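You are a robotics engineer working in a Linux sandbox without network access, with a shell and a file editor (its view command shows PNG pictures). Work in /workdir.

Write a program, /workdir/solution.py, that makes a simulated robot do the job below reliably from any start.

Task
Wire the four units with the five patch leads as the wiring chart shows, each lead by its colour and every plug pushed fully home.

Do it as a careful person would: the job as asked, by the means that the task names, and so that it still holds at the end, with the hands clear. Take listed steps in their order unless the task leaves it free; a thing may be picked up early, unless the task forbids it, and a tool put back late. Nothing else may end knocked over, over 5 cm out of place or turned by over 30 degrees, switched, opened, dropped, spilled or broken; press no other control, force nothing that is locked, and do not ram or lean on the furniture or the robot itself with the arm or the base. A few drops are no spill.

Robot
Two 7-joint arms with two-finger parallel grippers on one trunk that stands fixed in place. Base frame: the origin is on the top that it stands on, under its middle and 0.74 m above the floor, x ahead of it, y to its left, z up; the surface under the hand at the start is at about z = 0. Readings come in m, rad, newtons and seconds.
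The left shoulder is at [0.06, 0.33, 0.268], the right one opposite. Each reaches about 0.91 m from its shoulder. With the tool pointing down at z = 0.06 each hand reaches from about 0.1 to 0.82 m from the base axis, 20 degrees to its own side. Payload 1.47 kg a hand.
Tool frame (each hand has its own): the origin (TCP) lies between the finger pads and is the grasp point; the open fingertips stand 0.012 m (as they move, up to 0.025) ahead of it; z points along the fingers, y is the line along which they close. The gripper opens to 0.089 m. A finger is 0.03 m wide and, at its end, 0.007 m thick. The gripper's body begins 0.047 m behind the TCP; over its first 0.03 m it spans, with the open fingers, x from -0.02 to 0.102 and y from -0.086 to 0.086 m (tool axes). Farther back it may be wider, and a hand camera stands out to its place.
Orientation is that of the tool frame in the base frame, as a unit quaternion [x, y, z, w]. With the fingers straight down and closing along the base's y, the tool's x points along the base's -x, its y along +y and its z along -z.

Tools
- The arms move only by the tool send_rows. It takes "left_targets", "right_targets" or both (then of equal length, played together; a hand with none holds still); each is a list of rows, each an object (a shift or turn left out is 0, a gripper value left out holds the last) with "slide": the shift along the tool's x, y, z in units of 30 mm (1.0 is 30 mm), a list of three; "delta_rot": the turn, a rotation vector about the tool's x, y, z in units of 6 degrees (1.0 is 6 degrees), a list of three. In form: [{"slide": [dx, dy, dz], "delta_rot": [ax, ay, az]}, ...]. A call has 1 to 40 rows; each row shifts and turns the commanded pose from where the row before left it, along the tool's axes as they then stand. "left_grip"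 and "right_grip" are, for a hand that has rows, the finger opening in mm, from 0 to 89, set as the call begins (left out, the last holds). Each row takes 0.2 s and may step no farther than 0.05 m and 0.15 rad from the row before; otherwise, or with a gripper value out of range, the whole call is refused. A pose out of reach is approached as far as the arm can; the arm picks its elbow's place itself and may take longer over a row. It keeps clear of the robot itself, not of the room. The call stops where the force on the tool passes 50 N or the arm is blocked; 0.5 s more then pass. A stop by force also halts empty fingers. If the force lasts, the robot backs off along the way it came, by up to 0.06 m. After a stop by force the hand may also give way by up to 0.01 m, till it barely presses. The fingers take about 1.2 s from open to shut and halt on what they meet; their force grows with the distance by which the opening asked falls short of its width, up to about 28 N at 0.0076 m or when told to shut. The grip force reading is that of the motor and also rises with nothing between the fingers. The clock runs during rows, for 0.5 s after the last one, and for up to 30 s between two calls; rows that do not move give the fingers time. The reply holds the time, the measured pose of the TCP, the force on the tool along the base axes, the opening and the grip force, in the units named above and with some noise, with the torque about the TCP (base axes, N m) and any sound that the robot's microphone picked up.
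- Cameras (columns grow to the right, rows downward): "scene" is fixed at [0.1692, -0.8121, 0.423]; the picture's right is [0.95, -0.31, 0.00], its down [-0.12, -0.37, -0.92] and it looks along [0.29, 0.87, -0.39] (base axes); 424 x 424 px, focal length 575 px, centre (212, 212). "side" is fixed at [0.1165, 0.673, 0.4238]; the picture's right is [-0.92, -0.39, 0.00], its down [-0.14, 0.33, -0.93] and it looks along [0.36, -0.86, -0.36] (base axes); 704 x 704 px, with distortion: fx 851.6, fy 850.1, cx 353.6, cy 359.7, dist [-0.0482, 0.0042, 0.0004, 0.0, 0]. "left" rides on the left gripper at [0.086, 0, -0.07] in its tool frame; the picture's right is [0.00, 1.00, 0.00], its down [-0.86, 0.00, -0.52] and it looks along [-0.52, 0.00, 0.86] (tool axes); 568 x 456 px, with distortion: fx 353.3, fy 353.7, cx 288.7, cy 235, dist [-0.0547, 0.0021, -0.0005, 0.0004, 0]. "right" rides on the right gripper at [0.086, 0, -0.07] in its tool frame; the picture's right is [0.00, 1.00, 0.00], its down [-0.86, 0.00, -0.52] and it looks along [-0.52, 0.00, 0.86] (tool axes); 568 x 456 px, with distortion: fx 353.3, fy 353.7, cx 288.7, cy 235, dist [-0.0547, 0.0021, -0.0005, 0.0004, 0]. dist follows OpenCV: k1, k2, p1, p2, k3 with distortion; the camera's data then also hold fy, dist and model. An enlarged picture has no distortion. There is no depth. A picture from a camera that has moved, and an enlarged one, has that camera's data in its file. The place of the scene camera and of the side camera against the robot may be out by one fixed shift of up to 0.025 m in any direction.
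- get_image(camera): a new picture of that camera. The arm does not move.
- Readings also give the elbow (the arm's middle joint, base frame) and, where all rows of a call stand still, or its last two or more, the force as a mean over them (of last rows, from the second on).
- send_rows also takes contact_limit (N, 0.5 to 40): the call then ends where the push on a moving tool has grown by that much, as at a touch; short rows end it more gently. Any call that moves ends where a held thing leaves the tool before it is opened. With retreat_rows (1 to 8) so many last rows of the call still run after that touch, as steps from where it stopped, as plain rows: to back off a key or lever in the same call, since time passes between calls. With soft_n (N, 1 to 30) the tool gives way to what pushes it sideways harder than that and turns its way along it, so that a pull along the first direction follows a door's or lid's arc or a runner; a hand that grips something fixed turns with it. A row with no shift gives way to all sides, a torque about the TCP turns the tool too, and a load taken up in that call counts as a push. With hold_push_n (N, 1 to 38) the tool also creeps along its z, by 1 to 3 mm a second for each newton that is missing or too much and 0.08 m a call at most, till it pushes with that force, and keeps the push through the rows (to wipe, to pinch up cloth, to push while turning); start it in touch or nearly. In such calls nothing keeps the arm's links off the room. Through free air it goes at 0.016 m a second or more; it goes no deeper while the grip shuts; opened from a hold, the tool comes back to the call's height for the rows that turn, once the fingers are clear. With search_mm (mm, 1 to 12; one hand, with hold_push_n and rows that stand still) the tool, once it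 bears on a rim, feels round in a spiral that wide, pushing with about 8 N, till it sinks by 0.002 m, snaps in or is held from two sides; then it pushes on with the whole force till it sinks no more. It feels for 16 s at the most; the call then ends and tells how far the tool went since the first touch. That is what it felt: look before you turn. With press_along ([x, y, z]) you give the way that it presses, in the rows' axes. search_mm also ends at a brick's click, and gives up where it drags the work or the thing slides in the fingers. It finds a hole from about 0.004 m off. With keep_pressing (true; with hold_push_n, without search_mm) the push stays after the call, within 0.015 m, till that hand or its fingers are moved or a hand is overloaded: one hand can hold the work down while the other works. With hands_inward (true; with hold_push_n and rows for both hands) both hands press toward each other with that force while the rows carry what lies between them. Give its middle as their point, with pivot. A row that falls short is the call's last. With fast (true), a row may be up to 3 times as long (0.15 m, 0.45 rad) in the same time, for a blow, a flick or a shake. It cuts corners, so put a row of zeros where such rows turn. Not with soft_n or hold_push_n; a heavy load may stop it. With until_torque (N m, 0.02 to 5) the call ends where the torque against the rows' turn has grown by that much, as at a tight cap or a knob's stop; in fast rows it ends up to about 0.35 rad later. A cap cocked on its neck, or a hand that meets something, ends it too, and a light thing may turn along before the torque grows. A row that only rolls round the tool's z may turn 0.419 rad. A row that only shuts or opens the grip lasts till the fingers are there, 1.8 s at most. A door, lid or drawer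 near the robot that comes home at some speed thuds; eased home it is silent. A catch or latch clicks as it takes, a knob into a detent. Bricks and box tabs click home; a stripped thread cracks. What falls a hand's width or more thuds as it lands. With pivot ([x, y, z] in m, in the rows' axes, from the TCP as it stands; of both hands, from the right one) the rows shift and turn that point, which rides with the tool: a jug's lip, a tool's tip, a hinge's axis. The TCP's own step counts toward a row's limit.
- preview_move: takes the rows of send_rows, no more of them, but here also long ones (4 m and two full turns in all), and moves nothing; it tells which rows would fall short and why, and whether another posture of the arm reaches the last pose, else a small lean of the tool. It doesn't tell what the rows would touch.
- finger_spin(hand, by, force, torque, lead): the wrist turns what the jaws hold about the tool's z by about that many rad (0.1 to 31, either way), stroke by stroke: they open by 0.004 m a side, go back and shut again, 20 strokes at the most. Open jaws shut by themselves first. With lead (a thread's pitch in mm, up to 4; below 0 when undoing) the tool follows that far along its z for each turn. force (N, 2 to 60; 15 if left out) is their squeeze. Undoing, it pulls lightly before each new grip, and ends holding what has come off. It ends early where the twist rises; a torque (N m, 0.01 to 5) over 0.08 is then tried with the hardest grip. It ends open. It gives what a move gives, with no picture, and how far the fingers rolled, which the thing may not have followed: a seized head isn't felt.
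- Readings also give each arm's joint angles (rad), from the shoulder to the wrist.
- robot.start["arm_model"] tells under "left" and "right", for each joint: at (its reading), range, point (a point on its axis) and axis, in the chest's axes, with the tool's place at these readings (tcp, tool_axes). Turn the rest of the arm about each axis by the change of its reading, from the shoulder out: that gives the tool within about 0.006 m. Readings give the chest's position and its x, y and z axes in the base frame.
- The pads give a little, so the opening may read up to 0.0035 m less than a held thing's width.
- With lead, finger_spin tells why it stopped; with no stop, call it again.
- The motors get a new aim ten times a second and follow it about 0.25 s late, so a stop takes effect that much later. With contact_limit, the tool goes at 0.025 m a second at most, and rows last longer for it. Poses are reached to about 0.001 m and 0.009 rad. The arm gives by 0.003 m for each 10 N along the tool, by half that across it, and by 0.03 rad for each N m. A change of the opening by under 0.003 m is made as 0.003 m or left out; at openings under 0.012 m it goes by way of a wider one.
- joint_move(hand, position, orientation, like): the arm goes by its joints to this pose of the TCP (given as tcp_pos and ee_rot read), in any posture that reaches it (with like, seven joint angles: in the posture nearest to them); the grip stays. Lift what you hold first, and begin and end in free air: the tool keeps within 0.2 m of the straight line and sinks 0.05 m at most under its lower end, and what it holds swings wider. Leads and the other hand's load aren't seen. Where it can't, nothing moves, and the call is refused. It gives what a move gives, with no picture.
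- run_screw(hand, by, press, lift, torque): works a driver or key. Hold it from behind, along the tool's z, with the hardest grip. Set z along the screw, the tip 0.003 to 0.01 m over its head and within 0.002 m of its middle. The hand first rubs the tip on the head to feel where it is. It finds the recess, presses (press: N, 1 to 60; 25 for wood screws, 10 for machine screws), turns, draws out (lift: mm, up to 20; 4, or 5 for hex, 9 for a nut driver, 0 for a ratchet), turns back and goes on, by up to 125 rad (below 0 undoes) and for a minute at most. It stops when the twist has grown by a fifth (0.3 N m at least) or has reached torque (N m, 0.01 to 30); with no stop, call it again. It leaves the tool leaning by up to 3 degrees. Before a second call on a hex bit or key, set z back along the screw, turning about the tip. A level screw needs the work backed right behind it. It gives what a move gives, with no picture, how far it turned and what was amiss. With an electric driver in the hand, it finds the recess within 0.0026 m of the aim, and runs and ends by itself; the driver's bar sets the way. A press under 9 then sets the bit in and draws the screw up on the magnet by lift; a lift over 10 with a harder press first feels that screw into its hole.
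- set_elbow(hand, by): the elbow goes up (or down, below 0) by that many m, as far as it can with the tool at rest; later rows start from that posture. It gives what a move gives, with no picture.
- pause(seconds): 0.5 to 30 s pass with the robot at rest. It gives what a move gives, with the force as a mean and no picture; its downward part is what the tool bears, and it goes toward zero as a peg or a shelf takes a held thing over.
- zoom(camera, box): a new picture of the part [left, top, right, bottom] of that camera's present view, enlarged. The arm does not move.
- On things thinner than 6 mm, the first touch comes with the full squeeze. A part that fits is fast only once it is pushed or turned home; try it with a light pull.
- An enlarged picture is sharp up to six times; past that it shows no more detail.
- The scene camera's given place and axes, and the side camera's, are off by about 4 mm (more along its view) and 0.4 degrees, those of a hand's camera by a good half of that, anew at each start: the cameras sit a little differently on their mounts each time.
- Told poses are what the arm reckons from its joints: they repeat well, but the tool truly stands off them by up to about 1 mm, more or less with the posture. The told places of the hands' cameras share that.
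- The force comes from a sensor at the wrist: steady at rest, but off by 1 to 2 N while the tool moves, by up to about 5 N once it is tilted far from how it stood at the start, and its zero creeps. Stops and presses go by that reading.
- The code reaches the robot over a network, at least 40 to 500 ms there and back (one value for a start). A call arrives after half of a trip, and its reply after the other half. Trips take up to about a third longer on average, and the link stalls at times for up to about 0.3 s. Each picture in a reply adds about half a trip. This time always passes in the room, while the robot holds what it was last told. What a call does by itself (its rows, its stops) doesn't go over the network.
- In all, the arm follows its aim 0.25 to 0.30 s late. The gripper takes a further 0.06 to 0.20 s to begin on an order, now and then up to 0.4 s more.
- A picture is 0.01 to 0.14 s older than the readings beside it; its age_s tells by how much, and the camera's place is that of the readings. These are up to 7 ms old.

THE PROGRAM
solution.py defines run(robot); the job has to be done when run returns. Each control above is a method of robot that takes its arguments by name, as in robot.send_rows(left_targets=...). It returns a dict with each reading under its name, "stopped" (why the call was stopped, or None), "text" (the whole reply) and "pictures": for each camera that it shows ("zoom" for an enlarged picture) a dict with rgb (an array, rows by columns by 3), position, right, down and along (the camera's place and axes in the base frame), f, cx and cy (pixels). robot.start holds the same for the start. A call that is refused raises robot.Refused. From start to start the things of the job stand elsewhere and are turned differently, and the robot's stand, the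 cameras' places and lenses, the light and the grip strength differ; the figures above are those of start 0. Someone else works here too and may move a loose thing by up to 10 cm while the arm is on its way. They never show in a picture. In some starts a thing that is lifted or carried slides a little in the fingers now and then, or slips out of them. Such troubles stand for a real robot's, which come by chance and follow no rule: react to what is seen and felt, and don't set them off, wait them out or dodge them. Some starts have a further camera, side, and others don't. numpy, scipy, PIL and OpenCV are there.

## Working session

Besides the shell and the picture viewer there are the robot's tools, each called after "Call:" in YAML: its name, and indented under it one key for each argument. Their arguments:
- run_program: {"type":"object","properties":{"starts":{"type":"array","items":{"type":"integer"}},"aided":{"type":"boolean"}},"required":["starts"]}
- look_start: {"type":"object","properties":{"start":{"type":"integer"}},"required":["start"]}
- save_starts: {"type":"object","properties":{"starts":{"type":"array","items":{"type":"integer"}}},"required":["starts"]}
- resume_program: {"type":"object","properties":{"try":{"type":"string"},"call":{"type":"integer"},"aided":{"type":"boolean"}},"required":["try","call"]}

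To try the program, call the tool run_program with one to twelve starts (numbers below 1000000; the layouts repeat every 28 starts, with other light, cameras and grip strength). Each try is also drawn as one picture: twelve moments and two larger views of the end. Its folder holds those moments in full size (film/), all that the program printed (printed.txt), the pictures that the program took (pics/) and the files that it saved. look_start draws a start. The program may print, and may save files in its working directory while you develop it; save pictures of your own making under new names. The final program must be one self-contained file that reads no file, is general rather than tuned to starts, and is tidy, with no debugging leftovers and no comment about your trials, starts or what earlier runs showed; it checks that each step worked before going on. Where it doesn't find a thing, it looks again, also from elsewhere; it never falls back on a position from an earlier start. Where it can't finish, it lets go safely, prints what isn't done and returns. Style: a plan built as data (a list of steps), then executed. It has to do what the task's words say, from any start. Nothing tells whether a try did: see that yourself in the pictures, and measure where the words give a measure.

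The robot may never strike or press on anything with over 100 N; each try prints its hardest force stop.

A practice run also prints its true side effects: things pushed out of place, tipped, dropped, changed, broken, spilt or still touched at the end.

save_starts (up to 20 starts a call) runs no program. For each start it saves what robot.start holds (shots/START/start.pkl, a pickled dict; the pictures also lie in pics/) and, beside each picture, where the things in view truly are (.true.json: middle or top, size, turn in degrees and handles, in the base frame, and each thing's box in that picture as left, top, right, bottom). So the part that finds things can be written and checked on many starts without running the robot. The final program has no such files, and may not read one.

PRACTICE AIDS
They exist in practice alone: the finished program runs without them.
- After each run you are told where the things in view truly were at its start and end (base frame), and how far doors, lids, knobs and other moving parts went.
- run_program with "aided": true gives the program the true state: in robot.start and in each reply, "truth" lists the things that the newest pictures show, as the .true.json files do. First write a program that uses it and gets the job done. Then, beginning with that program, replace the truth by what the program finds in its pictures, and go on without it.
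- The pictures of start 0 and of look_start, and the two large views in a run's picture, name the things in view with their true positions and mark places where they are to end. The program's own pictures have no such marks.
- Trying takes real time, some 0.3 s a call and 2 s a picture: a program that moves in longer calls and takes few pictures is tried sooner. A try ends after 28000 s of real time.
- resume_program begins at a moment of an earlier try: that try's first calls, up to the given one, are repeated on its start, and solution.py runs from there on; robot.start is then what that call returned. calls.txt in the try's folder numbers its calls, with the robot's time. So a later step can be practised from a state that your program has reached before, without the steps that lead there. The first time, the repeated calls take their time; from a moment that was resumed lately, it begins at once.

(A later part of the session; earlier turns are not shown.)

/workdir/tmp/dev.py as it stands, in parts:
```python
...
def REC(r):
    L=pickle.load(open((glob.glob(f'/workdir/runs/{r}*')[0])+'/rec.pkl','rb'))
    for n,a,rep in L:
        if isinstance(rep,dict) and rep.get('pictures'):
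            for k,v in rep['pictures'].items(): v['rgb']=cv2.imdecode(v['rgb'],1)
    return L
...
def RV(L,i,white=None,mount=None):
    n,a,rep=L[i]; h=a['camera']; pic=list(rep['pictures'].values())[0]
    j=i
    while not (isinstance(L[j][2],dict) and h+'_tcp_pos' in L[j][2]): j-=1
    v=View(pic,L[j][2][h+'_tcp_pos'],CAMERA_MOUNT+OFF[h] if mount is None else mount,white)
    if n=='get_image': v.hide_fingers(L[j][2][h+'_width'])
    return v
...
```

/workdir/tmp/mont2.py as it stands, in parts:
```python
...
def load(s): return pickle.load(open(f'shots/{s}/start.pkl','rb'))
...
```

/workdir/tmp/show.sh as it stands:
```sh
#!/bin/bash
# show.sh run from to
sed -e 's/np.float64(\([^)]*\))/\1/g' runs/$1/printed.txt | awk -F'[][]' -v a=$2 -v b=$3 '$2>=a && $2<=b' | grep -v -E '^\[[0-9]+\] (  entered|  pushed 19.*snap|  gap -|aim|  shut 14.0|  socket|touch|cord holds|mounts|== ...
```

View /workdir/tmp/a.png

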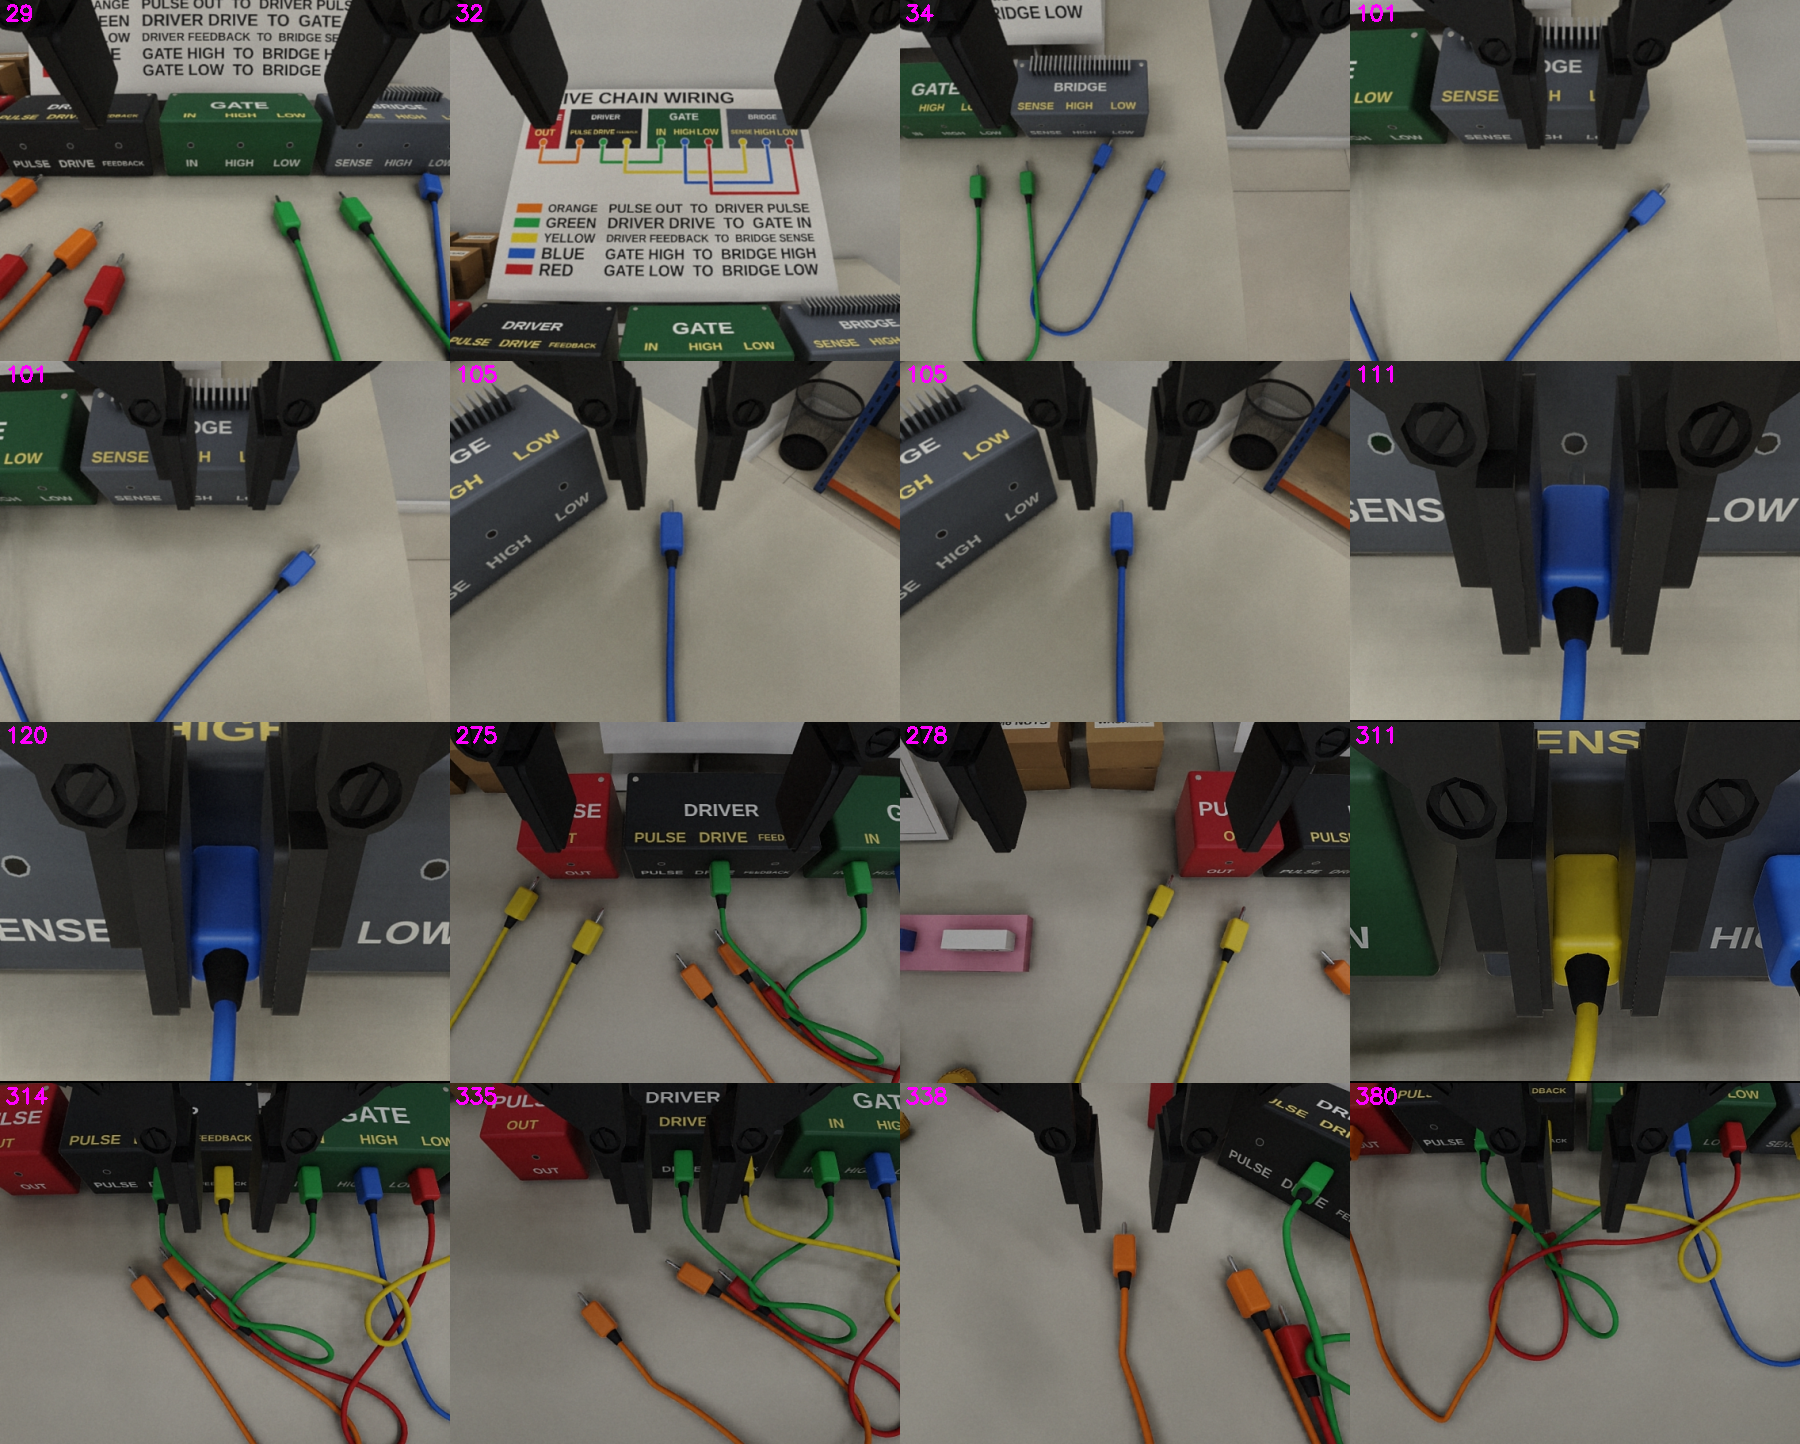

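```bash
cd /workdir && cat > tmp/p.py <<'EOF'
import sys,glob,cv2,numpy as np,os,pickle
r=sys.argv[1]; cols=int(sys.argv[2]); size=int(sys.argv[3])
L=pickle.load(open(f'/workdir/runs/{r}/rec.pkl','rb'))
fs=[i for i,e in enumerate(L) if e[0] in('get_image','zoom')]
idx=[]
for t in sys.argv[4:]:
    if '-' in t:
        lo,hi=map(int,t.split('-')); idx+=[i for i in fs if lo<=i<=hi]
    else: idx.append(min(fs,key=lambda k:abs(k-int(t))))
ims=[]
for i in idx:
    im=cv2.imdecode(list(L[i][2]['pictures'].values())[0]['rgb'],1)[...,::-1]; im=cv2.resize(im,None,fx=size/max(im.shape[:2]),fy=size/max(im.shape[:2]),interpolation=cv2.INTER_AREA)
    if L[i][1]['camera'] in ('left','right'): im=im[::-1,::-1]
    im=np.ascontiguousarray(im[:int(size*456/568)]); im=np.clip(im*(150/np.percentile(im,70)),0,255).astype(np.uint8); cv2.putText(im,str(i),(5,20),0,0.7,(255,0,255),2); ims.append(im)
H=max(i.shape[0] for i in ims); W=max(i.shape[1] for i in ims)
M=np.zeros(((len(ims)+cols-1)//cols*H,cols*W,3),np.uint8)
for k,i in enumerate(ims): M[k//cols*H:k//cols*H+i.shape[0],k%cols*W:k%cols*W+i.shape[1]]=i
cv2.imwrite('/workdir/tmp/a.png',M)
EOF
tmp/show.sh 012_start3 0 300 200 | grep -v shut; echo; tmp/show.sh 012_start17 0 260 200 | grep -v shut
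```

```text
[24] rack [461.6 460.2] [ 178.5  108.5   64.4   20.3  -43.7  -87.8 -131.6 -195.7 -239.7 -283.6]
[33] loose red:(363 -81 5.5 16),(343 -18 4.4 18) orange:(353 34 4.5 -29),(385 91 4.8 -27) yellow:(372 205 5.6 0),(373 138 5.9 2) green:(350 -188 5.0 -10),(341 -169 7.4 -31) blue:(259 -223 4.7 -2),(253
[33] order ('red', 'orange', 'green', 'blue', 'yellow') 1.54 {'red': [set(), set()], 'orange': [set(), set()], 'yellow': [set(), set()], 'green': [{'green'}, {'green'}], 'blue': [set(), {'red', 'green
[33] == plug_in red 1 57.3
[38] loose red:(363 -81 4.9 15),(343 -18 5.3 18) orange:(385 91 5.3 -28),(352 34 5.4 -29) yellow:(372 138 7.1 4),(371 204 6.7 3) green:(341 -169 6.7 -31),(350 -189 6.3 -12) blue:(259 -223 6.4 -6),(243
[40] take red [343.1 -18.4   5.3] 18.3 pitch 1.1 again [-0.1  0.  -0. ] -0.0 1.0 [6.0, 22.0, 19.5]
[49] == plug_in red 1 94.5
[53] loose red:(417 -94 7.1 31) orange:(352 33 6.6 -28),(384 90 6.8 -27) yellow:(372 138 6.4 3),(371 204 6.7 3) green:(341 -169 7.4 -31),(350 -188 6.6 -11) blue:(259 -223 7.0 -4),(243 -136 6.9 12)
[57] loose red:(418 -95 5.9 30) orange:(385 90 6.7 -29),(352 34 5.9 -29) yellow:(372 138 6.4 3),(371 204 6.7 3) green:(341 -169 6.7 -31),(350 -189 5.9 -11) blue:(259 -223 7.0 -4),(243 -136 6.9 12)
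[59] take red [417.8 -94.5   5.9] 30.2 pitch 1.4 again [ 0.2  0.3 -0. ] -0.4 1.0 [6.0, 22.0, 19.5]
[68] == plug_in orange 1 134.3
[73] loose orange:(353 34 4.8 -28),(385 91 5.5 -27) yellow:(372 138 5.9 2),(371 205 7.0 -0) green:(341 -169 6.7 -31),(350 -189 5.9 -11) blue:(259 -223 7.0 -4),(243 -136 6.9 12)
[75] take orange [385.   91.1   5.5] -27.3 pitch 0.8 again [ 0.4 -0.9  0. ] -0.1 1.0 [6.0, 22.0, 19.5]
[82]   pushed 19 left 10.2 -> 3.2 [-1.1  0.2  1.2] None stopped in row 10 
[83]   gap 2.8 [-6.7  0.  19.8] pitch -0.7 [-1.1  0.2  1.2]
[84]   pushed 25 left 2.8 -> -1.9 [-0.7 -1.1  0. ] snap stopped in row 12 
[86] == plug_in orange 1 171.4
[90] loose orange:(354 33 6.0 -35) yellow:(372 206 6.9 -11),(397 176 6.9 -3) green:(350 -171 6.6 -32) blue:(251 -141 6.9 5),(259 -223 7.0 -4)
[92] take orange [353.5  33.1   6. ] -34.6 pitch 1.2 again [ 0.5 -0.7  0. ] 0.0 1.0 [6.0, 22.0, 19.5]
[101]   gap 0.2 [-5.7  0.  19.5] pitch -0.4 [ 1.7  1.8 -0.3]
[102] == plug_in green 1 203.5
[106] loose yellow:(372 206 6.9 -11),(397 176 6.9 -3) green:(350 -172 7.2 -29),(350 -189 5.5 -9) blue:(259 -224 4.6 -3),(250 -141 6.8 6)
[106] hindered [ 0.35  -0.189  0.006] {'orange', 'red', 'green'} None right
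[111] loose yellow:(372 206 6.9 -11),(397 176 6.9 -3) green:(350 -172 5.6 -27) blue:(259 -224 5.2 -2),(250 -141 6.4 6)
[111] pull out green 43 [ 311.7 -152.3    2. ] -27
[115] cord width 3.1 [-0.2  0.1 -0.1]
[118] lay down at [ 0.361 -0.146  0.007] 0.003
[121] == plug_in green 2 244.6
[125] loose yellow:(372 206 6.9 -11),(397 176 6.9 -3) green:(360 -147 5.7 -10),(351 -190 5.2 -9) blue:(264 -224 5.3 -2),(256 -149 7.0 97)
[127] take green [ 359.9 -147.1    5.7] -9.5 pitch 1.2 again [ 0.2 -0.5 -0. ] -0.6 0.96 [6.0, 22.0, 19.5]
[136] == plug_in green 1 280.7
[140] loose yellow:(372 206 6.9 -11),(397 176 6.9 -3) green:(351 -193 7.3 -33) blue:(283 -94 5.4 18),(254 -224 5.0 -2)
[140] hindered [ 0.351 -0.193  0.007] {'orange', 'red', 'yellow'} None right
[140] == plug_in yellow 1 285.7
[145] loose yellow:(373 207 6.0 -14),(397 183 6.4 -6) green:(351 -193 7.3 -33) blue:(283 -94 5.4 18),(254 -224 5.0 -2)
[145] hindered [0.373 0.207 0.006] {'yellow'} None left
[149] loose yellow:(396 183 7.1 -6),(373 207 6.0 -14) green:(351 -193 7.3 -33) blue:(283 -94 5.4 18),(254 -224 5.0 -2)
[149] pull out yellow 48 [326.5 218.6   2. ] -14
[153] cord width 3.1 [0.  0.  0.3]
[156] lay down at [0.371 0.14  0.007] 0.004
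[159] == plug_in yellow 2 326.7
[163] loose yellow:(384 140 8.0 -5),(394 187 6.5 8) green:(351 -193 7.3 -33) blue:(283 -94 5.4 18),(254 -224 5.0 -2)
[166] take yellow [383.6 140.4   8. ] -4.5 pitch -14.1 again [ 0.1 -1.   0. ] -0.7 1.0 [6.0, 22.0, 19.5]
[173] lay down at [ 0.351 -0.256  0.007] 0.006
[176] plug_in: the yellow plug has shifted too far in the fingers
[177] == plug_in yellow 3 379.4
[181] loose yellow:(361 -251 9.1 -52),(394 187 6.5 8) blue:(292 -91 6.9 15),(253 -224 6.4 -4)
[186] loose yellow:(361 -251 9.1 -52) blue:(292 -91 6.9 15),(253 -224 6.4 -4)
[189] take yellow [ 361.4 -251.     9.1] -51.8 pitch 13.5 again [ 0.5 -0.9 -0. ] -0.0 1.0 [6.0, 22.0, 19.5]
[196] lay down at [ 0.371 -0.03   0.007] 0.005
[199] plug_in: the yellow plug has shifted too far in the fingers
[200] == plug_in yellow 4 433.7
[204] loose yellow:(378 -27 7.6 14),(268 138 7.0 97) green:(350 -194 6.4 -49) blue:(293 -89 5.4 13),(264 -229 7.1 76)
[206] take yellow [378.  -26.9   7.6] 14.1 pitch 11.7 again [ 0.4 -0.  -0. ] 0.2 1.0 [6.0, 22.0, 19.5]
[213] lay down at [ 0.351 -0.246  0.007] 0.005
[216] plug_in: the yellow plug has shifted too far in the fingers
[217] == plug_in yellow 5 473.1
[221] loose yellow:(271 118 6.8 107),(351 -246 7.0 -0) green:(350 -194 6.4 -49) blue:(293 -88 6.3 16),(264 -229 7.1 76)
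[225] loose yellow:(271 118 6.8 107) blue:(294 -88 5.4 13),(259 -224 4.9 -7)
[225] hindered [0.271 0.118 0.007] {'orange'} None left
[230] loose yellow:(271 118 5.9 106) blue:(294 -88 6.9 12),(259 -224 4.9 -7)
[230] pull out yellow 78 [280.5  41.8   6. ] 81
[234] cord width 2.8 [-0.4  0.   0.1]
[237] lay down at [0.361 0.139 0.007] 0.007
[240] == plug_in yellow 6 522.0
[244] loose yellow:(338 146 5.2 23),(334 -54 7.1 -15) blue:(289 -66 6.6 34),(294 -88 6.9 12)
[246] take yellow [338.2 145.8   5.2] 22.7 pitch 3.2 again [0.5 0.  0. ] -0.2 1.0 [6.0, 22.0, 19.5]
[255] == plug_in yellow 1 556.9
[260] loose yellow:(337 -59 6.7 -19) green:(351 -195 6.1 -50) blue:(260 -224 6.0 -11),(289 -67 5.3 33)
[262] take yellow [336.7 -59.1   6.7] -19.0 pitch 6.6 again [ 0.6 -0.2  0. ] 0.3 1.0 [6.0, 22.0, 19.5]
[272] == plug_in green 2 595.9
[276] loose blue:(291 -71 6.9 21),(260 -224 5.3 -10)
[276] plug_in: no loose green plug is seen
[277] == plug_in green 3 601.7
[284] loose blue:(260 -223 5.1 -10),(291 -70 6.3 21)
[291] loose blue:(261 -224 5.9 -9),(291 -71 6.6 20)

[24] rack [459.7 459.7] [ 177.5  107.6   63.7   19.7  -44.4  -88.2 -132.2 -196.  -240.  -283.8]
[33] loose red:(387 -18 6.2 -0),(388 -84 5.0 -1) orange:(356 -48 5.1 -8),(366 18 6.1 -4) yellow:(467 301 6.9 -35),(431 246 6.7 -36) green:(351 -189 5.1 -14),(367 -126 4.6 -15) blue:(430 -371 6.9 32),(
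[33] order ('orange', 'green', 'red', 'blue', 'yellow') 0.59 {'red': [set(), set()], 'orange': [set(), set()], 'yellow': [set(), set()], 'green': [set(), set()], 'blue': [set(), set()]}
[33] == plug_in orange 1 57.9
[37] loose red:(386 -83 6.8 0),(386 -17 6.6 -0) orange:(355 -48 6.8 -8),(366 18 6.6 -4) yellow:(467 301 6.9 -35),(431 246 6.7 -36) green:(349 -189 6.2 -16),(366 -125 6.3 -16) blue:(430 -371 6.9 32),(3
[39] take orange [355.3 -47.7   6.8] -8.4 pitch 0.9 again [-0.3  0.2  0. ] -0.3 1.0 [6.0, 22.0, 19.5]
[48] == plug_in orange 1 93.4
[52] loose red:(386 -83 6.2 -1),(386 -17 6.5 0) orange:(379 25 6.4 -72) yellow:(430 246 6.5 -32),(467 301 6.9 -35) green:(349 -189 5.9 -16),(366 -125 6.1 -16) blue:(430 -371 6.9 32),(396 -315 6.6 33)
[52] hindered [0.379 0.025 0.006] {'orange'} None left
[56] loose red:(386 -83 6.5 -0),(387 -17 7.2 -0) orange:(379 24 7.0 -72) yellow:(431 245 7.3 -35),(467 300 6.7 -35) green:(366 -125 6.3 -17),(349 -189 5.9 -16) blue:(430 -371 6.9 32),(396 -315 6.6 33)
[56] pull out orange 53 [363.6  75.    2. ] -71
[60] cord width 3.1 [ 0.4 -0.1 -0.1]
[63] lay down at [0.36  0.14  0.007] 0.004
[66] == plug_in orange 2 130.7
[70] loose red:(387 -83 6.5 -1),(387 -17 6.3 -1) orange:(378 69 7.5 -89) yellow:(467 301 6.8 -33),(430 246 6.9 -35) green:(366 -125 6.3 -17),(349 -189 5.9 -16) blue:(430 -371 6.9 32),(396 -315 6.6 33)
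[75] loose red:(387 -83 6.6 -1),(387 -18 5.3 -0) orange:(378 68 6.2 -91) yellow:(431 246 6.4 -31),(467 301 6.8 -36) green:(367 -125 5.8 -17),(349 -189 5.9 -16) blue:(430 -371 6.9 32),(396 -315 6.6 33)
[77] take orange [378.4  68.5   6.2] -91.1 pitch 5.0 again [ 0.5 -1.3 -0. ] 0.4 1.0 [14.0, 22.0, 19.5]
[87] == plug_in green 1 174.9
[91] loose red:(387 -83 5.0 2),(386 -18 6.3 3) yellow:(431 246 6.4 -31),(467 301 6.8 -36) green:(350 -189 5.2 -14),(367 -125 4.8 -14) blue:(429 -371 6.2 31),(394 -315 6.9 32)
[93] take green [ 350.1 -188.6    5.2] -13.6 pitch 1.9 again [-0.1 -0.2 -0. ] -1.0 0.91 [6.0, 22.0, 19.5]
[102] lay down at [0.36  0.026 0.007] 0.007
[105] plug_in: the green plug's pin does not find the hole
[106] == plug_in green 2 221.6
[110] loose red:(386 -17 5.1 2),(387 -84 5.6 -2) yellow:(431 246 6.4 -31),(467 301 6.8 -36) green:(364 -100 6.2 -48),(382 5 6.6 22) blue:(394 -315 6.3 32),(429 -371 6.6 32)
[115] loose red:(386 -17 6.6 0),(386 -84 6.3 -2) yellow:(430 246 7.0 -30),(467 301 6.8 -36) green:(382 5 7.0 21),(363 -100 7.9 -49) blue:(394 -315 6.3 32),(429 -371 6.6 32)
[115] hindered [0.382 0.005 0.007] {'red'} None left
[115] == plug_in red 1 234.6
[120] loose red:(387 -17 5.2 -0),(386 -84 4.9 -2) yellow:(430 246 7.0 -30),(467 301 6.8 -36) green:(363 -100 5.5 -49),(382 5 5.2 20) blue:(394 -315 6.3 32),(429 -371 6.6 32)
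[120] hindered [ 0.387 -0.017  0.005] {'green'} None right
[124] loose red:(386 -84 5.6 -3),(387 -18 5.4 -1) yellow:(428 243 7.2 -41),(467 301 6.8 -36) green:(363 -99 6.7 -47),(381 5 6.9 20) blue:(394 -315 6.3 32),(429 -371 6.6 32)
[124] pull out red 138 [248.8 -15.3   2. ] 0
[128] cord width 3.1 [-0.4 -0.1  0.2]
[131] lay down at [ 0.36  -0.155  0.007] 0.008
[134] == plug_in red 2 279.0
[138] loose red:(365 -100 7.1 4),(336 -85 5.7 39) yellow:(428 243 7.2 -41),(467 301 6.8 -36) green:(356 -128 5.8 -4),(329 -68 5.7 54) blue:(396 -315 6.6 28),(430 -372 6.5 29)
[142] loose red:(365 -100 7.4 4),(336 -85 6.3 40) yellow:(428 243 7.2 -41),(467 301 6.8 -36) green:(356 -128 5.9 -4),(329 -68 5.9 54) blue:(396 -315 5.7 29),(430 -372 6.5 29)
[142] hindered [ 0.365 -0.1    0.007] {'red'} None right
[146] loose red:(365 -100 7.9 4),(336 -86 7.5 38) yellow:(428 243 7.2 -41),(467 301 6.8 -36) green:(356 -129 6.2 -5),(330 -68 6.2 54) blue:(396 -315 6.6 33),(431 -372 6.9 29)
[146] pull out red 158 [ 222.9 -156.4    2. ] 8
[150] cord width 3.5 [-0.2  0.   0.2]
[153] lay down at [ 0.34  -0.252  0.007] 0.006
[156] == plug_in red 3 314.4
[160] loose red:(319 -117 7.0 57),(354 -123 6.6 18) yellow:(428 243 7.2 -41),(467 301 6.8 -36) green:(315 -91 6.9 70),(355 -140 5.4 5) blue:(396 -315 6.4 31),(431 -372 6.3 29)
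[164] loose red:(354 -124 8.1 16),(320 -119 8.0 52) yellow:(428 243 7.2 -41),(467 301 6.8 -36) green:(315 -91 5.8 70),(354 -140 6.8 5) blue:(396 -315 6.2 31),(431 -372 6.4 31)
[164] hindered [ 0.354 -0.124  0.008] {'green', 'red'} None right
[168] loose red:(355 -123 6.7 18),(320 -119 9.3 47) yellow:(428 243 7.2 -41),(467 301 6.8 -36) green:(316 -91 6.0 71),(355 -141 6.6 4) blue:(396 -316 6.2 29),(431 -372 6.6 40)
[168] plug_in: the red cord cannot be taken
[169] == plug_in red 4 331.3
[173] loose red:(320 -119 6.6 52),(354 -124 7.9 16) yellow:(428 243 7.2 -41),(467 301 6.8 -36) green:(315 -91 5.9 71),(355 -141 6.7 5) blue:(396 -315 6.9 32),(429 -370 7.1 17)
[173] hindered [ 0.354 -0.124  0.008] {'green', 'red'} None right
[177] loose red:(355 -123 6.6 18),(320 -119 8.0 51) yellow:(428 243 7.2 -41),(467 301 6.8 -36) green:(316 -91 6.1 72),(355 -140 6.4 5) blue:(397 -315 6.2 28),(431 -372 6.7 35)
[177] plug_in: the red cord cannot be taken
[178] == plug_in red 5 342.1
[182] loose red:(320 -119 6.7 53),(354 -124 7.9 16) yellow:(428 243 7.2 -41),(467 301 6.8 -36) green:(314 -91 5.8 71),(354 -140 6.7 5) blue:(396 -315 7.0 31),(431 -372 6.7 35)
[182] hindered [ 0.354 -0.124  0.008] {'green', 'red'} None right
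[186] loose red:(355 -123 6.6 17),(320 -119 8.5 48) yellow:(428 243 7.2 -41),(467 301 6.8 -36) green:(354 -140 6.6 4),(316 -91 5.8 72) blue:(397 -316 6.1 29),(432 -373 5.9 29)
[186] plug_in: the red cord cannot be taken
[187] == plug_in red 6 352.9
[191] loose red:(354 -124 8.4 15),(321 -119 6.8 53) yellow:(428 243 7.2 -41),(467 301 6.8 -36) green:(315 -91 6.4 71),(354 -141 7.4 5) blue:(396 -315 6.9 31),(430 -372 6.9 4)
[191] hindered [ 0.354 -0.124  0.008] {'green', 'red'} None right
[195] loose red:(355 -123 6.7 17),(320 -119 9.5 47) yellow:(428 243 7.2 -41),(467 301 6.8 -36) green:(316 -91 5.8 72),(355 -140 6.5 4) blue:(396 -316 6.3 29),(432 -373 6.0 31)
[195] plug_in: the red cord cannot be taken
[196] == plug_in red 1 363.6
[200] loose red:(354 -124 8.0 16),(320 -118 6.5 53) yellow:(428 243 7.2 -41),(467 301 6.8 -36) green:(315 -91 6.1 70),(354 -140 7.0 5) blue:(396 -315 6.7 32),(429 -370 7.0 11)
[200] hindered [ 0.354 -0.124  0.008] {'green', 'red'} None right
[204] loose red:(355 -123 6.6 18),(320 -119 9.5 49) yellow:(428 243 7.2 -41),(467 301 6.8 -36) green:(355 -141 6.5 3),(316 -91 5.6 71) blue:(396 -316 6.3 32),(432 -373 6.0 28)
[204] plug_in: the red cord cannot be taken
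[205] == plug_in red 2 374.5
[209] loose red:(320 -118 6.4 53),(354 -124 7.8 16) yellow:(428 243 7.2 -41),(467 301 6.8 -36) green:(315 -90 5.7 71),(354 -140 6.9 5) blue:(396 -314 7.0 31),(432 -373 6.0 28)
[209] hindered [ 0.354 -0.124  0.008] {'green', 'red'} None right
[213] loose red:(355 -123 6.8 17),(319 -119 10.1 47) yellow:(428 243 7.2 -41),(467 301 6.8 -36) green:(316 -91 6.2 72),(355 -141 6.8 3) blue:(396 -316 6.1 26),(431 -373 5.9 28)
[213] plug_in: the red cord cannot be taken
[214] == plug_in red 3 385.4
[218] loose red:(354 -124 8.5 16),(321 -118 6.4 53) yellow:(428 243 7.2 -41),(467 301 6.8 -36) green:(315 -91 6.5 71),(354 -140 7.5 5) blue:(396 -315 6.9 31),(430 -372 7.0 25)
[218] hindered [ 0.354 -0.124  0.009] {'green', 'red'} None right
[222] loose red:(355 -123 6.6 18),(320 -119 10.1 48) yellow:(428 243 7.2 -41),(467 301 6.8 -36) green:(316 -91 6.6 71),(355 -140 6.6 5) blue:(396 -315 6.4 30),(432 -373 5.8 25)
[222] plug_in: the red cord cannot be taken
[223] == plug_in red 4 396.3
[227] loose red:(320 -119 6.3 53),(354 -124 7.8 16) yellow:(428 243 7.2 -41),(467 301 6.8 -36) green:(315 -91 5.9 70),(354 -140 6.9 5) blue:(396 -315 6.6 31),(431 -372 6.8 30)
[227] hindered [ 0.354 -0.124  0.008] {'green', 'red'} None right
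[231] loose red:(355 -123 6.6 18),(320 -119 9.9 47) yellow:(428 243 7.2 -41),(467 301 6.8 -36) green:(316 -91 6.1 71),(355 -141 7.0 3) blue:(397 -316 5.9 26),(432 -373 5.9 31)
[231] plug_in: the red cord cannot be taken
[232] == plug_in red 5 407.4
[236] loose red:(354 -124 7.9 16),(320 -118 6.4 53) yellow:(428 243 7.2 -41),(467 301 6.8 -36) green:(315 -91 5.9 71),(354 -141 6.9 4) blue:(396 -315 6.5 31),(429 -373 6.8 32)
[236] hindered [ 0.354 -0.124  0.008] {'green', 'red'} None right
[240] loose red:(355 -123 6.9 18),(320 -119 9.7 48) yellow:(428 243 7.2 -41),(467 301 6.8 -36) green:(316 -91 5.9 71),(355 -141 6.7 4) blue:(397 -316 6.1 29),(431 -373 6.3 34)
[240] plug_in: the red cord cannot be taken
[241] == plug_in red 6 418.6
[245] loose red:(320 -119 6.6 52),(354 -124 8.3 16) yellow:(428 243 7.2 -41),(467 301 6.8 -36) green:(315 -91 6.2 70),(354 -140 7.2 4) blue:(396 -315 7.0 31),(429 -370 7.0 16)
[245] hindered [ 0.354 -0.124  0.008] {'green', 'red'} None right
[249] loose red:(355 -123 6.6 17),(320 -119 9.6 47) yellow:(428 243 7.2 -41),(467 301 6.8 -36) green:(316 -91 5.6 71),(355 -141 6.5 6) blue:(396 -316 6.2 29),(431 -372 6.4 34)
[249] plug_in: the red cord cannot be taken
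[250] == plug_in green 3 429.5
[254] loose red:(354 -124 8.3 15),(320 -119 8.5 50) yellow:(428 243 7.2 -41),(467 301 6.8 -36) green:(315 -91 6.2 70),(354 -141 6.6 4) blue:(396 -315 6.5 30),(431 -372 6.4 34)
[254] hindered [ 0.315 -0.091  0.006] {'red'} None right
[258] loose red:(355 -123 6.7 18),(320 -119 9.0 48) yellow:(428 243 7.2 -41),(467 301 6.8 -36) green:(316 -91 5.3 71),(355 -141 6.7 5) blue:(396 -316 6.2 29),(431 -373 6.1 25)
[258] pull out green 168 [ 232.9 -232.8    6. ] 16
```

```bash
cd /workdir && sed -e 's/np.float64(\([^)]*\))/\1/g' runs/012_start17/printed.txt | awk -F'[][]' '$2>=93 && $2<=105' | cut -c1-220; sed -e 's/np.float64(\([^)]*\))/\1/g' runs/012_start3/printed.txt | awk -F'[][]' '$2>=163 && $2<=216' | grep -E 'aim|shut' | cut -c1-220; grep -h mounts runs/012*/printed.txt; python3 tmp/p.py 012_start17 4 480 28 31 33 50 52 70 93 97 102 110 124 131 138 146 160 164
```

```text
[93] take green [ 350.1 -188.6    5.2] -13.6 pitch 1.9 again [-0.1 -0.2 -0. ] -1.0 0.91 [6.0, 22.0, 19.5]
[95]   shut 14.0 [-0.4 -0.5  0.5]
[97] aim [-5.8 -0.  20. ] pitch -4.7 ring [-1.1  0.8  0. ] 0.3
[99]   entered 2.6 [-11.4   0.2   0. ] [ 0.1 -0.3  2.4] stopped in row 7 (
[102] lay down at [0.36  0.026 0.007] 0.007
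[105] plug_in: the green plug's pin does not find the hole
[168]   shut 14.0 [0.1 0.1 0.1]
[170] aim [-6.5 -0.  20.1] pitch 13.6 ring [-2.  -0.5  0. ] 0.4
[191]   shut 14.0 [0.1 0.1 0.1]
[193] aim [-6.2  0.  19.8] pitch -15.3 ring [5.5 4.8 0. ] -0.02
[208]   shut 14.0 [0.1 0.1 0. ]
[210] aim [-6.7  0.  19.1] pitch -14.2 ring [ 3.2 -3.7  0. ] -0.04
[24] mounts {'right': array([ 0. , -0.7, -1.9]), 'left': array([ 1.3,  0.3, -4.3])}
[24] mounts {'right': array([-1.9,  0.2,  0.1]), 'left': array([ 0.6,  2.3, -3.5])}
[24] mounts {'right': array([ 0.6,  1.7, -0.1]), 'left': array([ 1.8,  1.3, -0.3])}
[24] mounts {'right': array([-0.3, -0.1,  0.7]), 'left': array([-1.8,  2.2,  0.4])}
```

View /workdir/tmp/a.png

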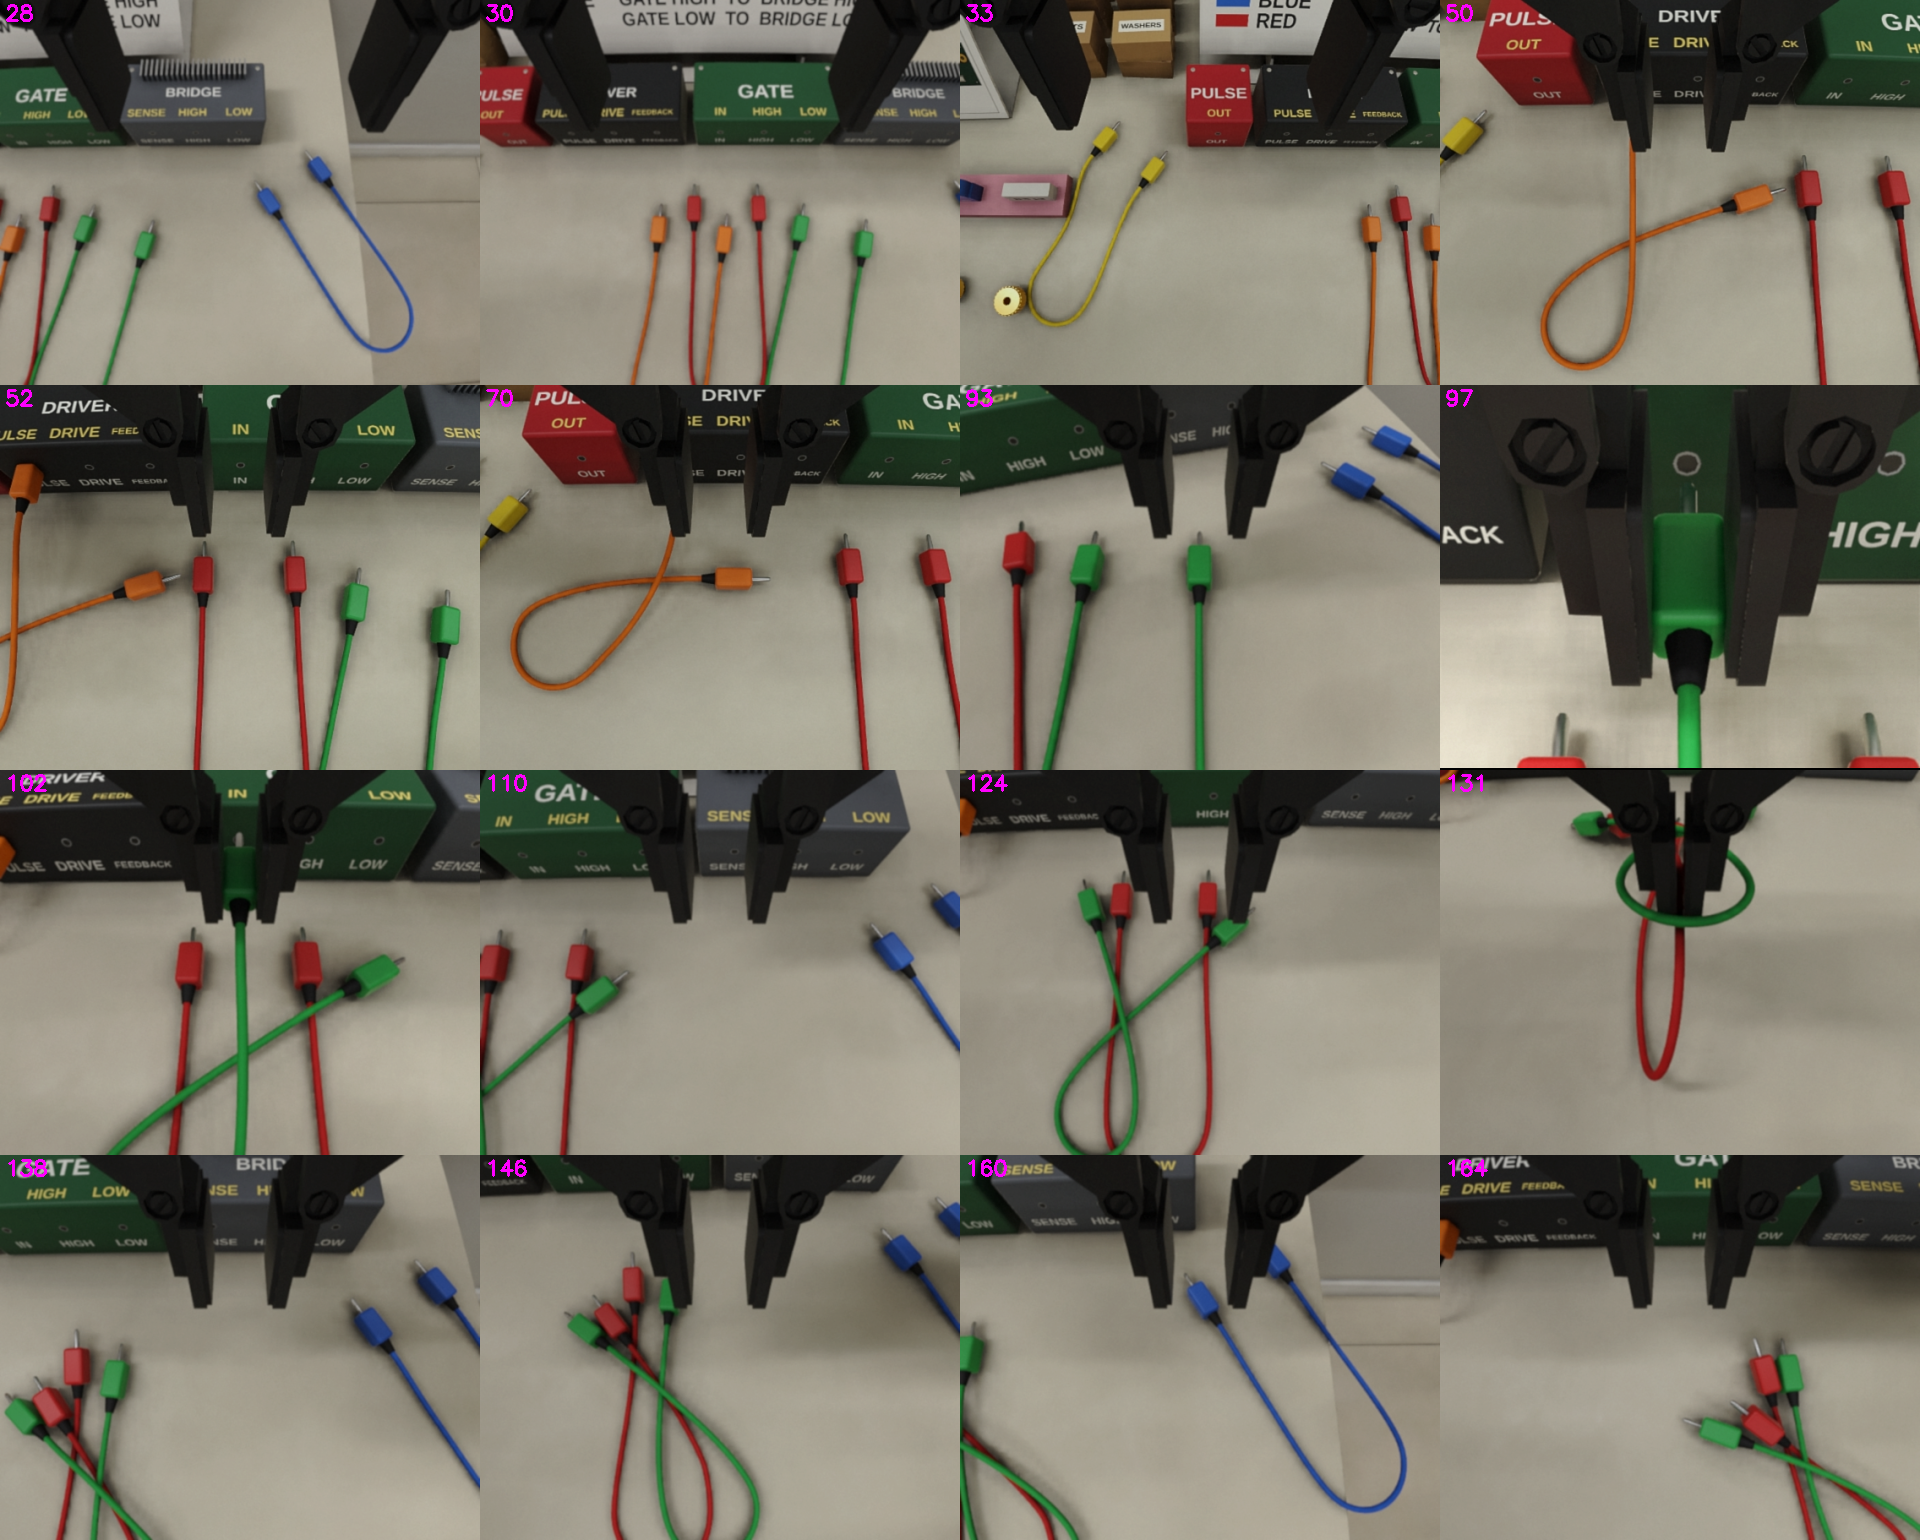

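```bash
cd /workdir && python3 tmp/p.py 012_start3 4 480 28 31 33 53 88 90 104 106 123 138 140 145 163 170 274 276; cp tmp/a.png tmp/b.png; tmp/show.sh 012_start1 0 330 200 | grep -v shut | grep -v loose; grep -n "50 N\|passed its limit" runs/012_start1/printed.txt | cut -c1-200
```

```text
[24] rack [461.3 459.1] [ 178.1  108.3   64.4   19.6  -44.5  -88.6 -133.1 -196.9 -240.7 -284.5]
[33] order ('orange', 'blue', 'red', 'green', 'yellow') 0.99 {'red': [{'orange'}, set()], 'orange': [set(), set()], 'yellow': [set(), {'red'}], 'green': [set(), set()], 'blue': [set(), set()]}
[33] == plug_in orange 1 50.3
[39] take orange [411.6 109.4   6.1] 5.0 pitch 1.8 again [0.3 0.1 0. ] -0.2 1.0 [6.0, 22.0, 19.5]
[46]   pushed 19 left 10.2 -> 3.4 [-1.2  0.3  0.5] None stopped in row 10 
[47]   gap 3.0 [-6.3  0.  19.4] pitch -0.4 [-1.2  0.3  0.5]
[48]   pushed 25 left 3.0 -> -1.7 [-0.7  0.6  0.5] snap stopped in row 11 
[50] == plug_in orange 1 80.8
[56] take orange [421.4  43.1   6.1] -4.5 pitch 2.2 again [ 0.1 -0.5  0. ] -0.8 1.0 [6.0, 22.0, 19.5]
[65] == plug_in blue 1 107.7
[72] take blue [ 325.  -165.     5.7] -9.9 pitch 2.8 again [ 0.2  0.4 -0. ] 0.2 1.0 [6.0, 22.0, 19.5]
[81] == plug_in blue 1 140.7
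[87] take blue [ 332.8 -244.7    5.3] -51.3 pitch 1.4 again [-0.1  0.3 -0. ] 0.1 1.0 [6.0, 22.0, 19.5]
[96] == plug_in red 1 170.1
[102] take red [359.2  66.2   5.6] -38.3 pitch 1.8 again [-0.3  0.2 -0. ] -0.2 1.0 [6.0, 22.0, 19.5]
[111] == plug_in red 1 206.0
[119] hindered [ 0.358 -0.091  0.006] {'green', 'red', 'blue'} None right
[119] == plug_in green 1 213.9
[125] take green [ 414.6 -186.5    5.2] -18.3 pitch 0.1 again [ 0.6  0.3 -0. ] -0.7 0.91 [6.0, 22.0, 19.5]
[134] == plug_in green 1 244.5
[138] hindered [ 0.433 -0.125  0.006] {'red'} None right
[142] pull out green 163 [280.6 -68.2   6. ] 19
[146] cord width 3.6 [ 0.2 -0.4  0.1]
[147] plug_in: the lead caught on something: stopped in row 4 (right hand): the force on the tool changed by as much as was asked; the commanded pose now lies on the row's line, as far along as the to
[150] == plug_in green 2 267.7
[161] hindered [ 0.367 -0.146  0.005] set() None left
[166] pull out green 98 [306.4 -69.9   2. ] -61
[169] plug_in: the fingers meet something over the green cord
[170] == plug_in green 3 302.2
[174] hindered [ 0.365 -0.148  0.006] set() None right
[178] pull out green 88 [312.7 -77.3   2. ] -59
[182] cord width 3.6 [ 0.4 -0.1  0.2]
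[185] lay down at [ 0.33  -0.072  0.007] 0.004
[188] == plug_in green 4 336.7
[196] hindered [ 0.297 -0.106  0.009] {'red'} None right
[200] pull out green 68 [277.1 -42.6  14. ] -66
[204] cord width 2.4 [0.1 0.1 0. ]
[207] lay down at [ 0.34  -0.051  0.007] 0.016
[210] == plug_in green 5 374.9
[215] hindered [ 0.357 -0.072  0.008] {'red'} None left
[220] pull out green 83 [276.  -50.3  14. ] -19
[224] cord width 2.7 [ 0.2 -0.4 -0.2]
[227] lay down at [ 0.33  -0.034  0.007] 0.004
[230] == plug_in green 6 419.6
[237] == plug_in red 2 434.1
[252] take red [297.  -84.7   5. ] -21.4 pitch -0.1 again [1.9 0.8 0. ] 1.2 1.0 [6.0, 22.0, 19.5]
[255] plug_in: the lead caught on something: stopped in row 18 (right hand): the force on the tool changed by as much as was asked; the commanded pose now lies on the row's line, as far along as the t
[258] == plug_in red 3 482.3
[273] take red [ 413.5 -187.3    7.3] 11.5 pitch -0.1 again [ 0.3  0.4 -0. ] 0.3 1.0 [6.0, 22.0, 19.5]
[276] plug_in: the lead caught on something: stopped in row 11 (right hand): the force on the tool changed by as much as was asked; the commanded pose now lies on the row's line, as far along as the t
[279] == plug_in red 4 520.5
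[291] hindered [ 0.342 -0.229  0.007] {'blue'} None right
[295] pull out red 78 [ 315.  -169.2   10. ] -103
[299] cord width 2.7 [ 0.2 -0.2 -0.1]
[301] plug_in: the lead caught on something: stopped in row 17 (right hand): the force on the tool changed by as much as was asked; the commanded pose now lies on the row's line, as far along as the t
[304] == plug_in red 5 568.1
[305] plug_in: the right hand did not get to [ 0.39 -0.28  0.22]: stopped in row 6 (right hand): the force on the tool passed its limit at 64 N (the readings are from after the stop); the commanded po
[306] == plug_in red 6 571.7
[307] plug_in: the right hand did not get to [ 0.39 -0.28  0.22]: stopped in row 3 (right hand): the force on the tool passed its limit at 69 N (the readings are from after the stop); the commanded po
[308] == plug_in green 1 574.6
[327] hindered [ 0.361 -0.076  0.009] {'blue'} None left
136:[305] plug_in: the right hand did not get to [ 0.39 -0.28  0.22]: stopped in row 6 (right hand): the force on the tool passed its limit at 64 N (the readings are from after the stop); the commande
138:[307] plug_in: the right hand did not get to [ 0.39 -0.28  0.22]: stopped in row 3 (right hand): the force on the tool passed its limit at 69 N (the readings are from after the stop); the commande
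```

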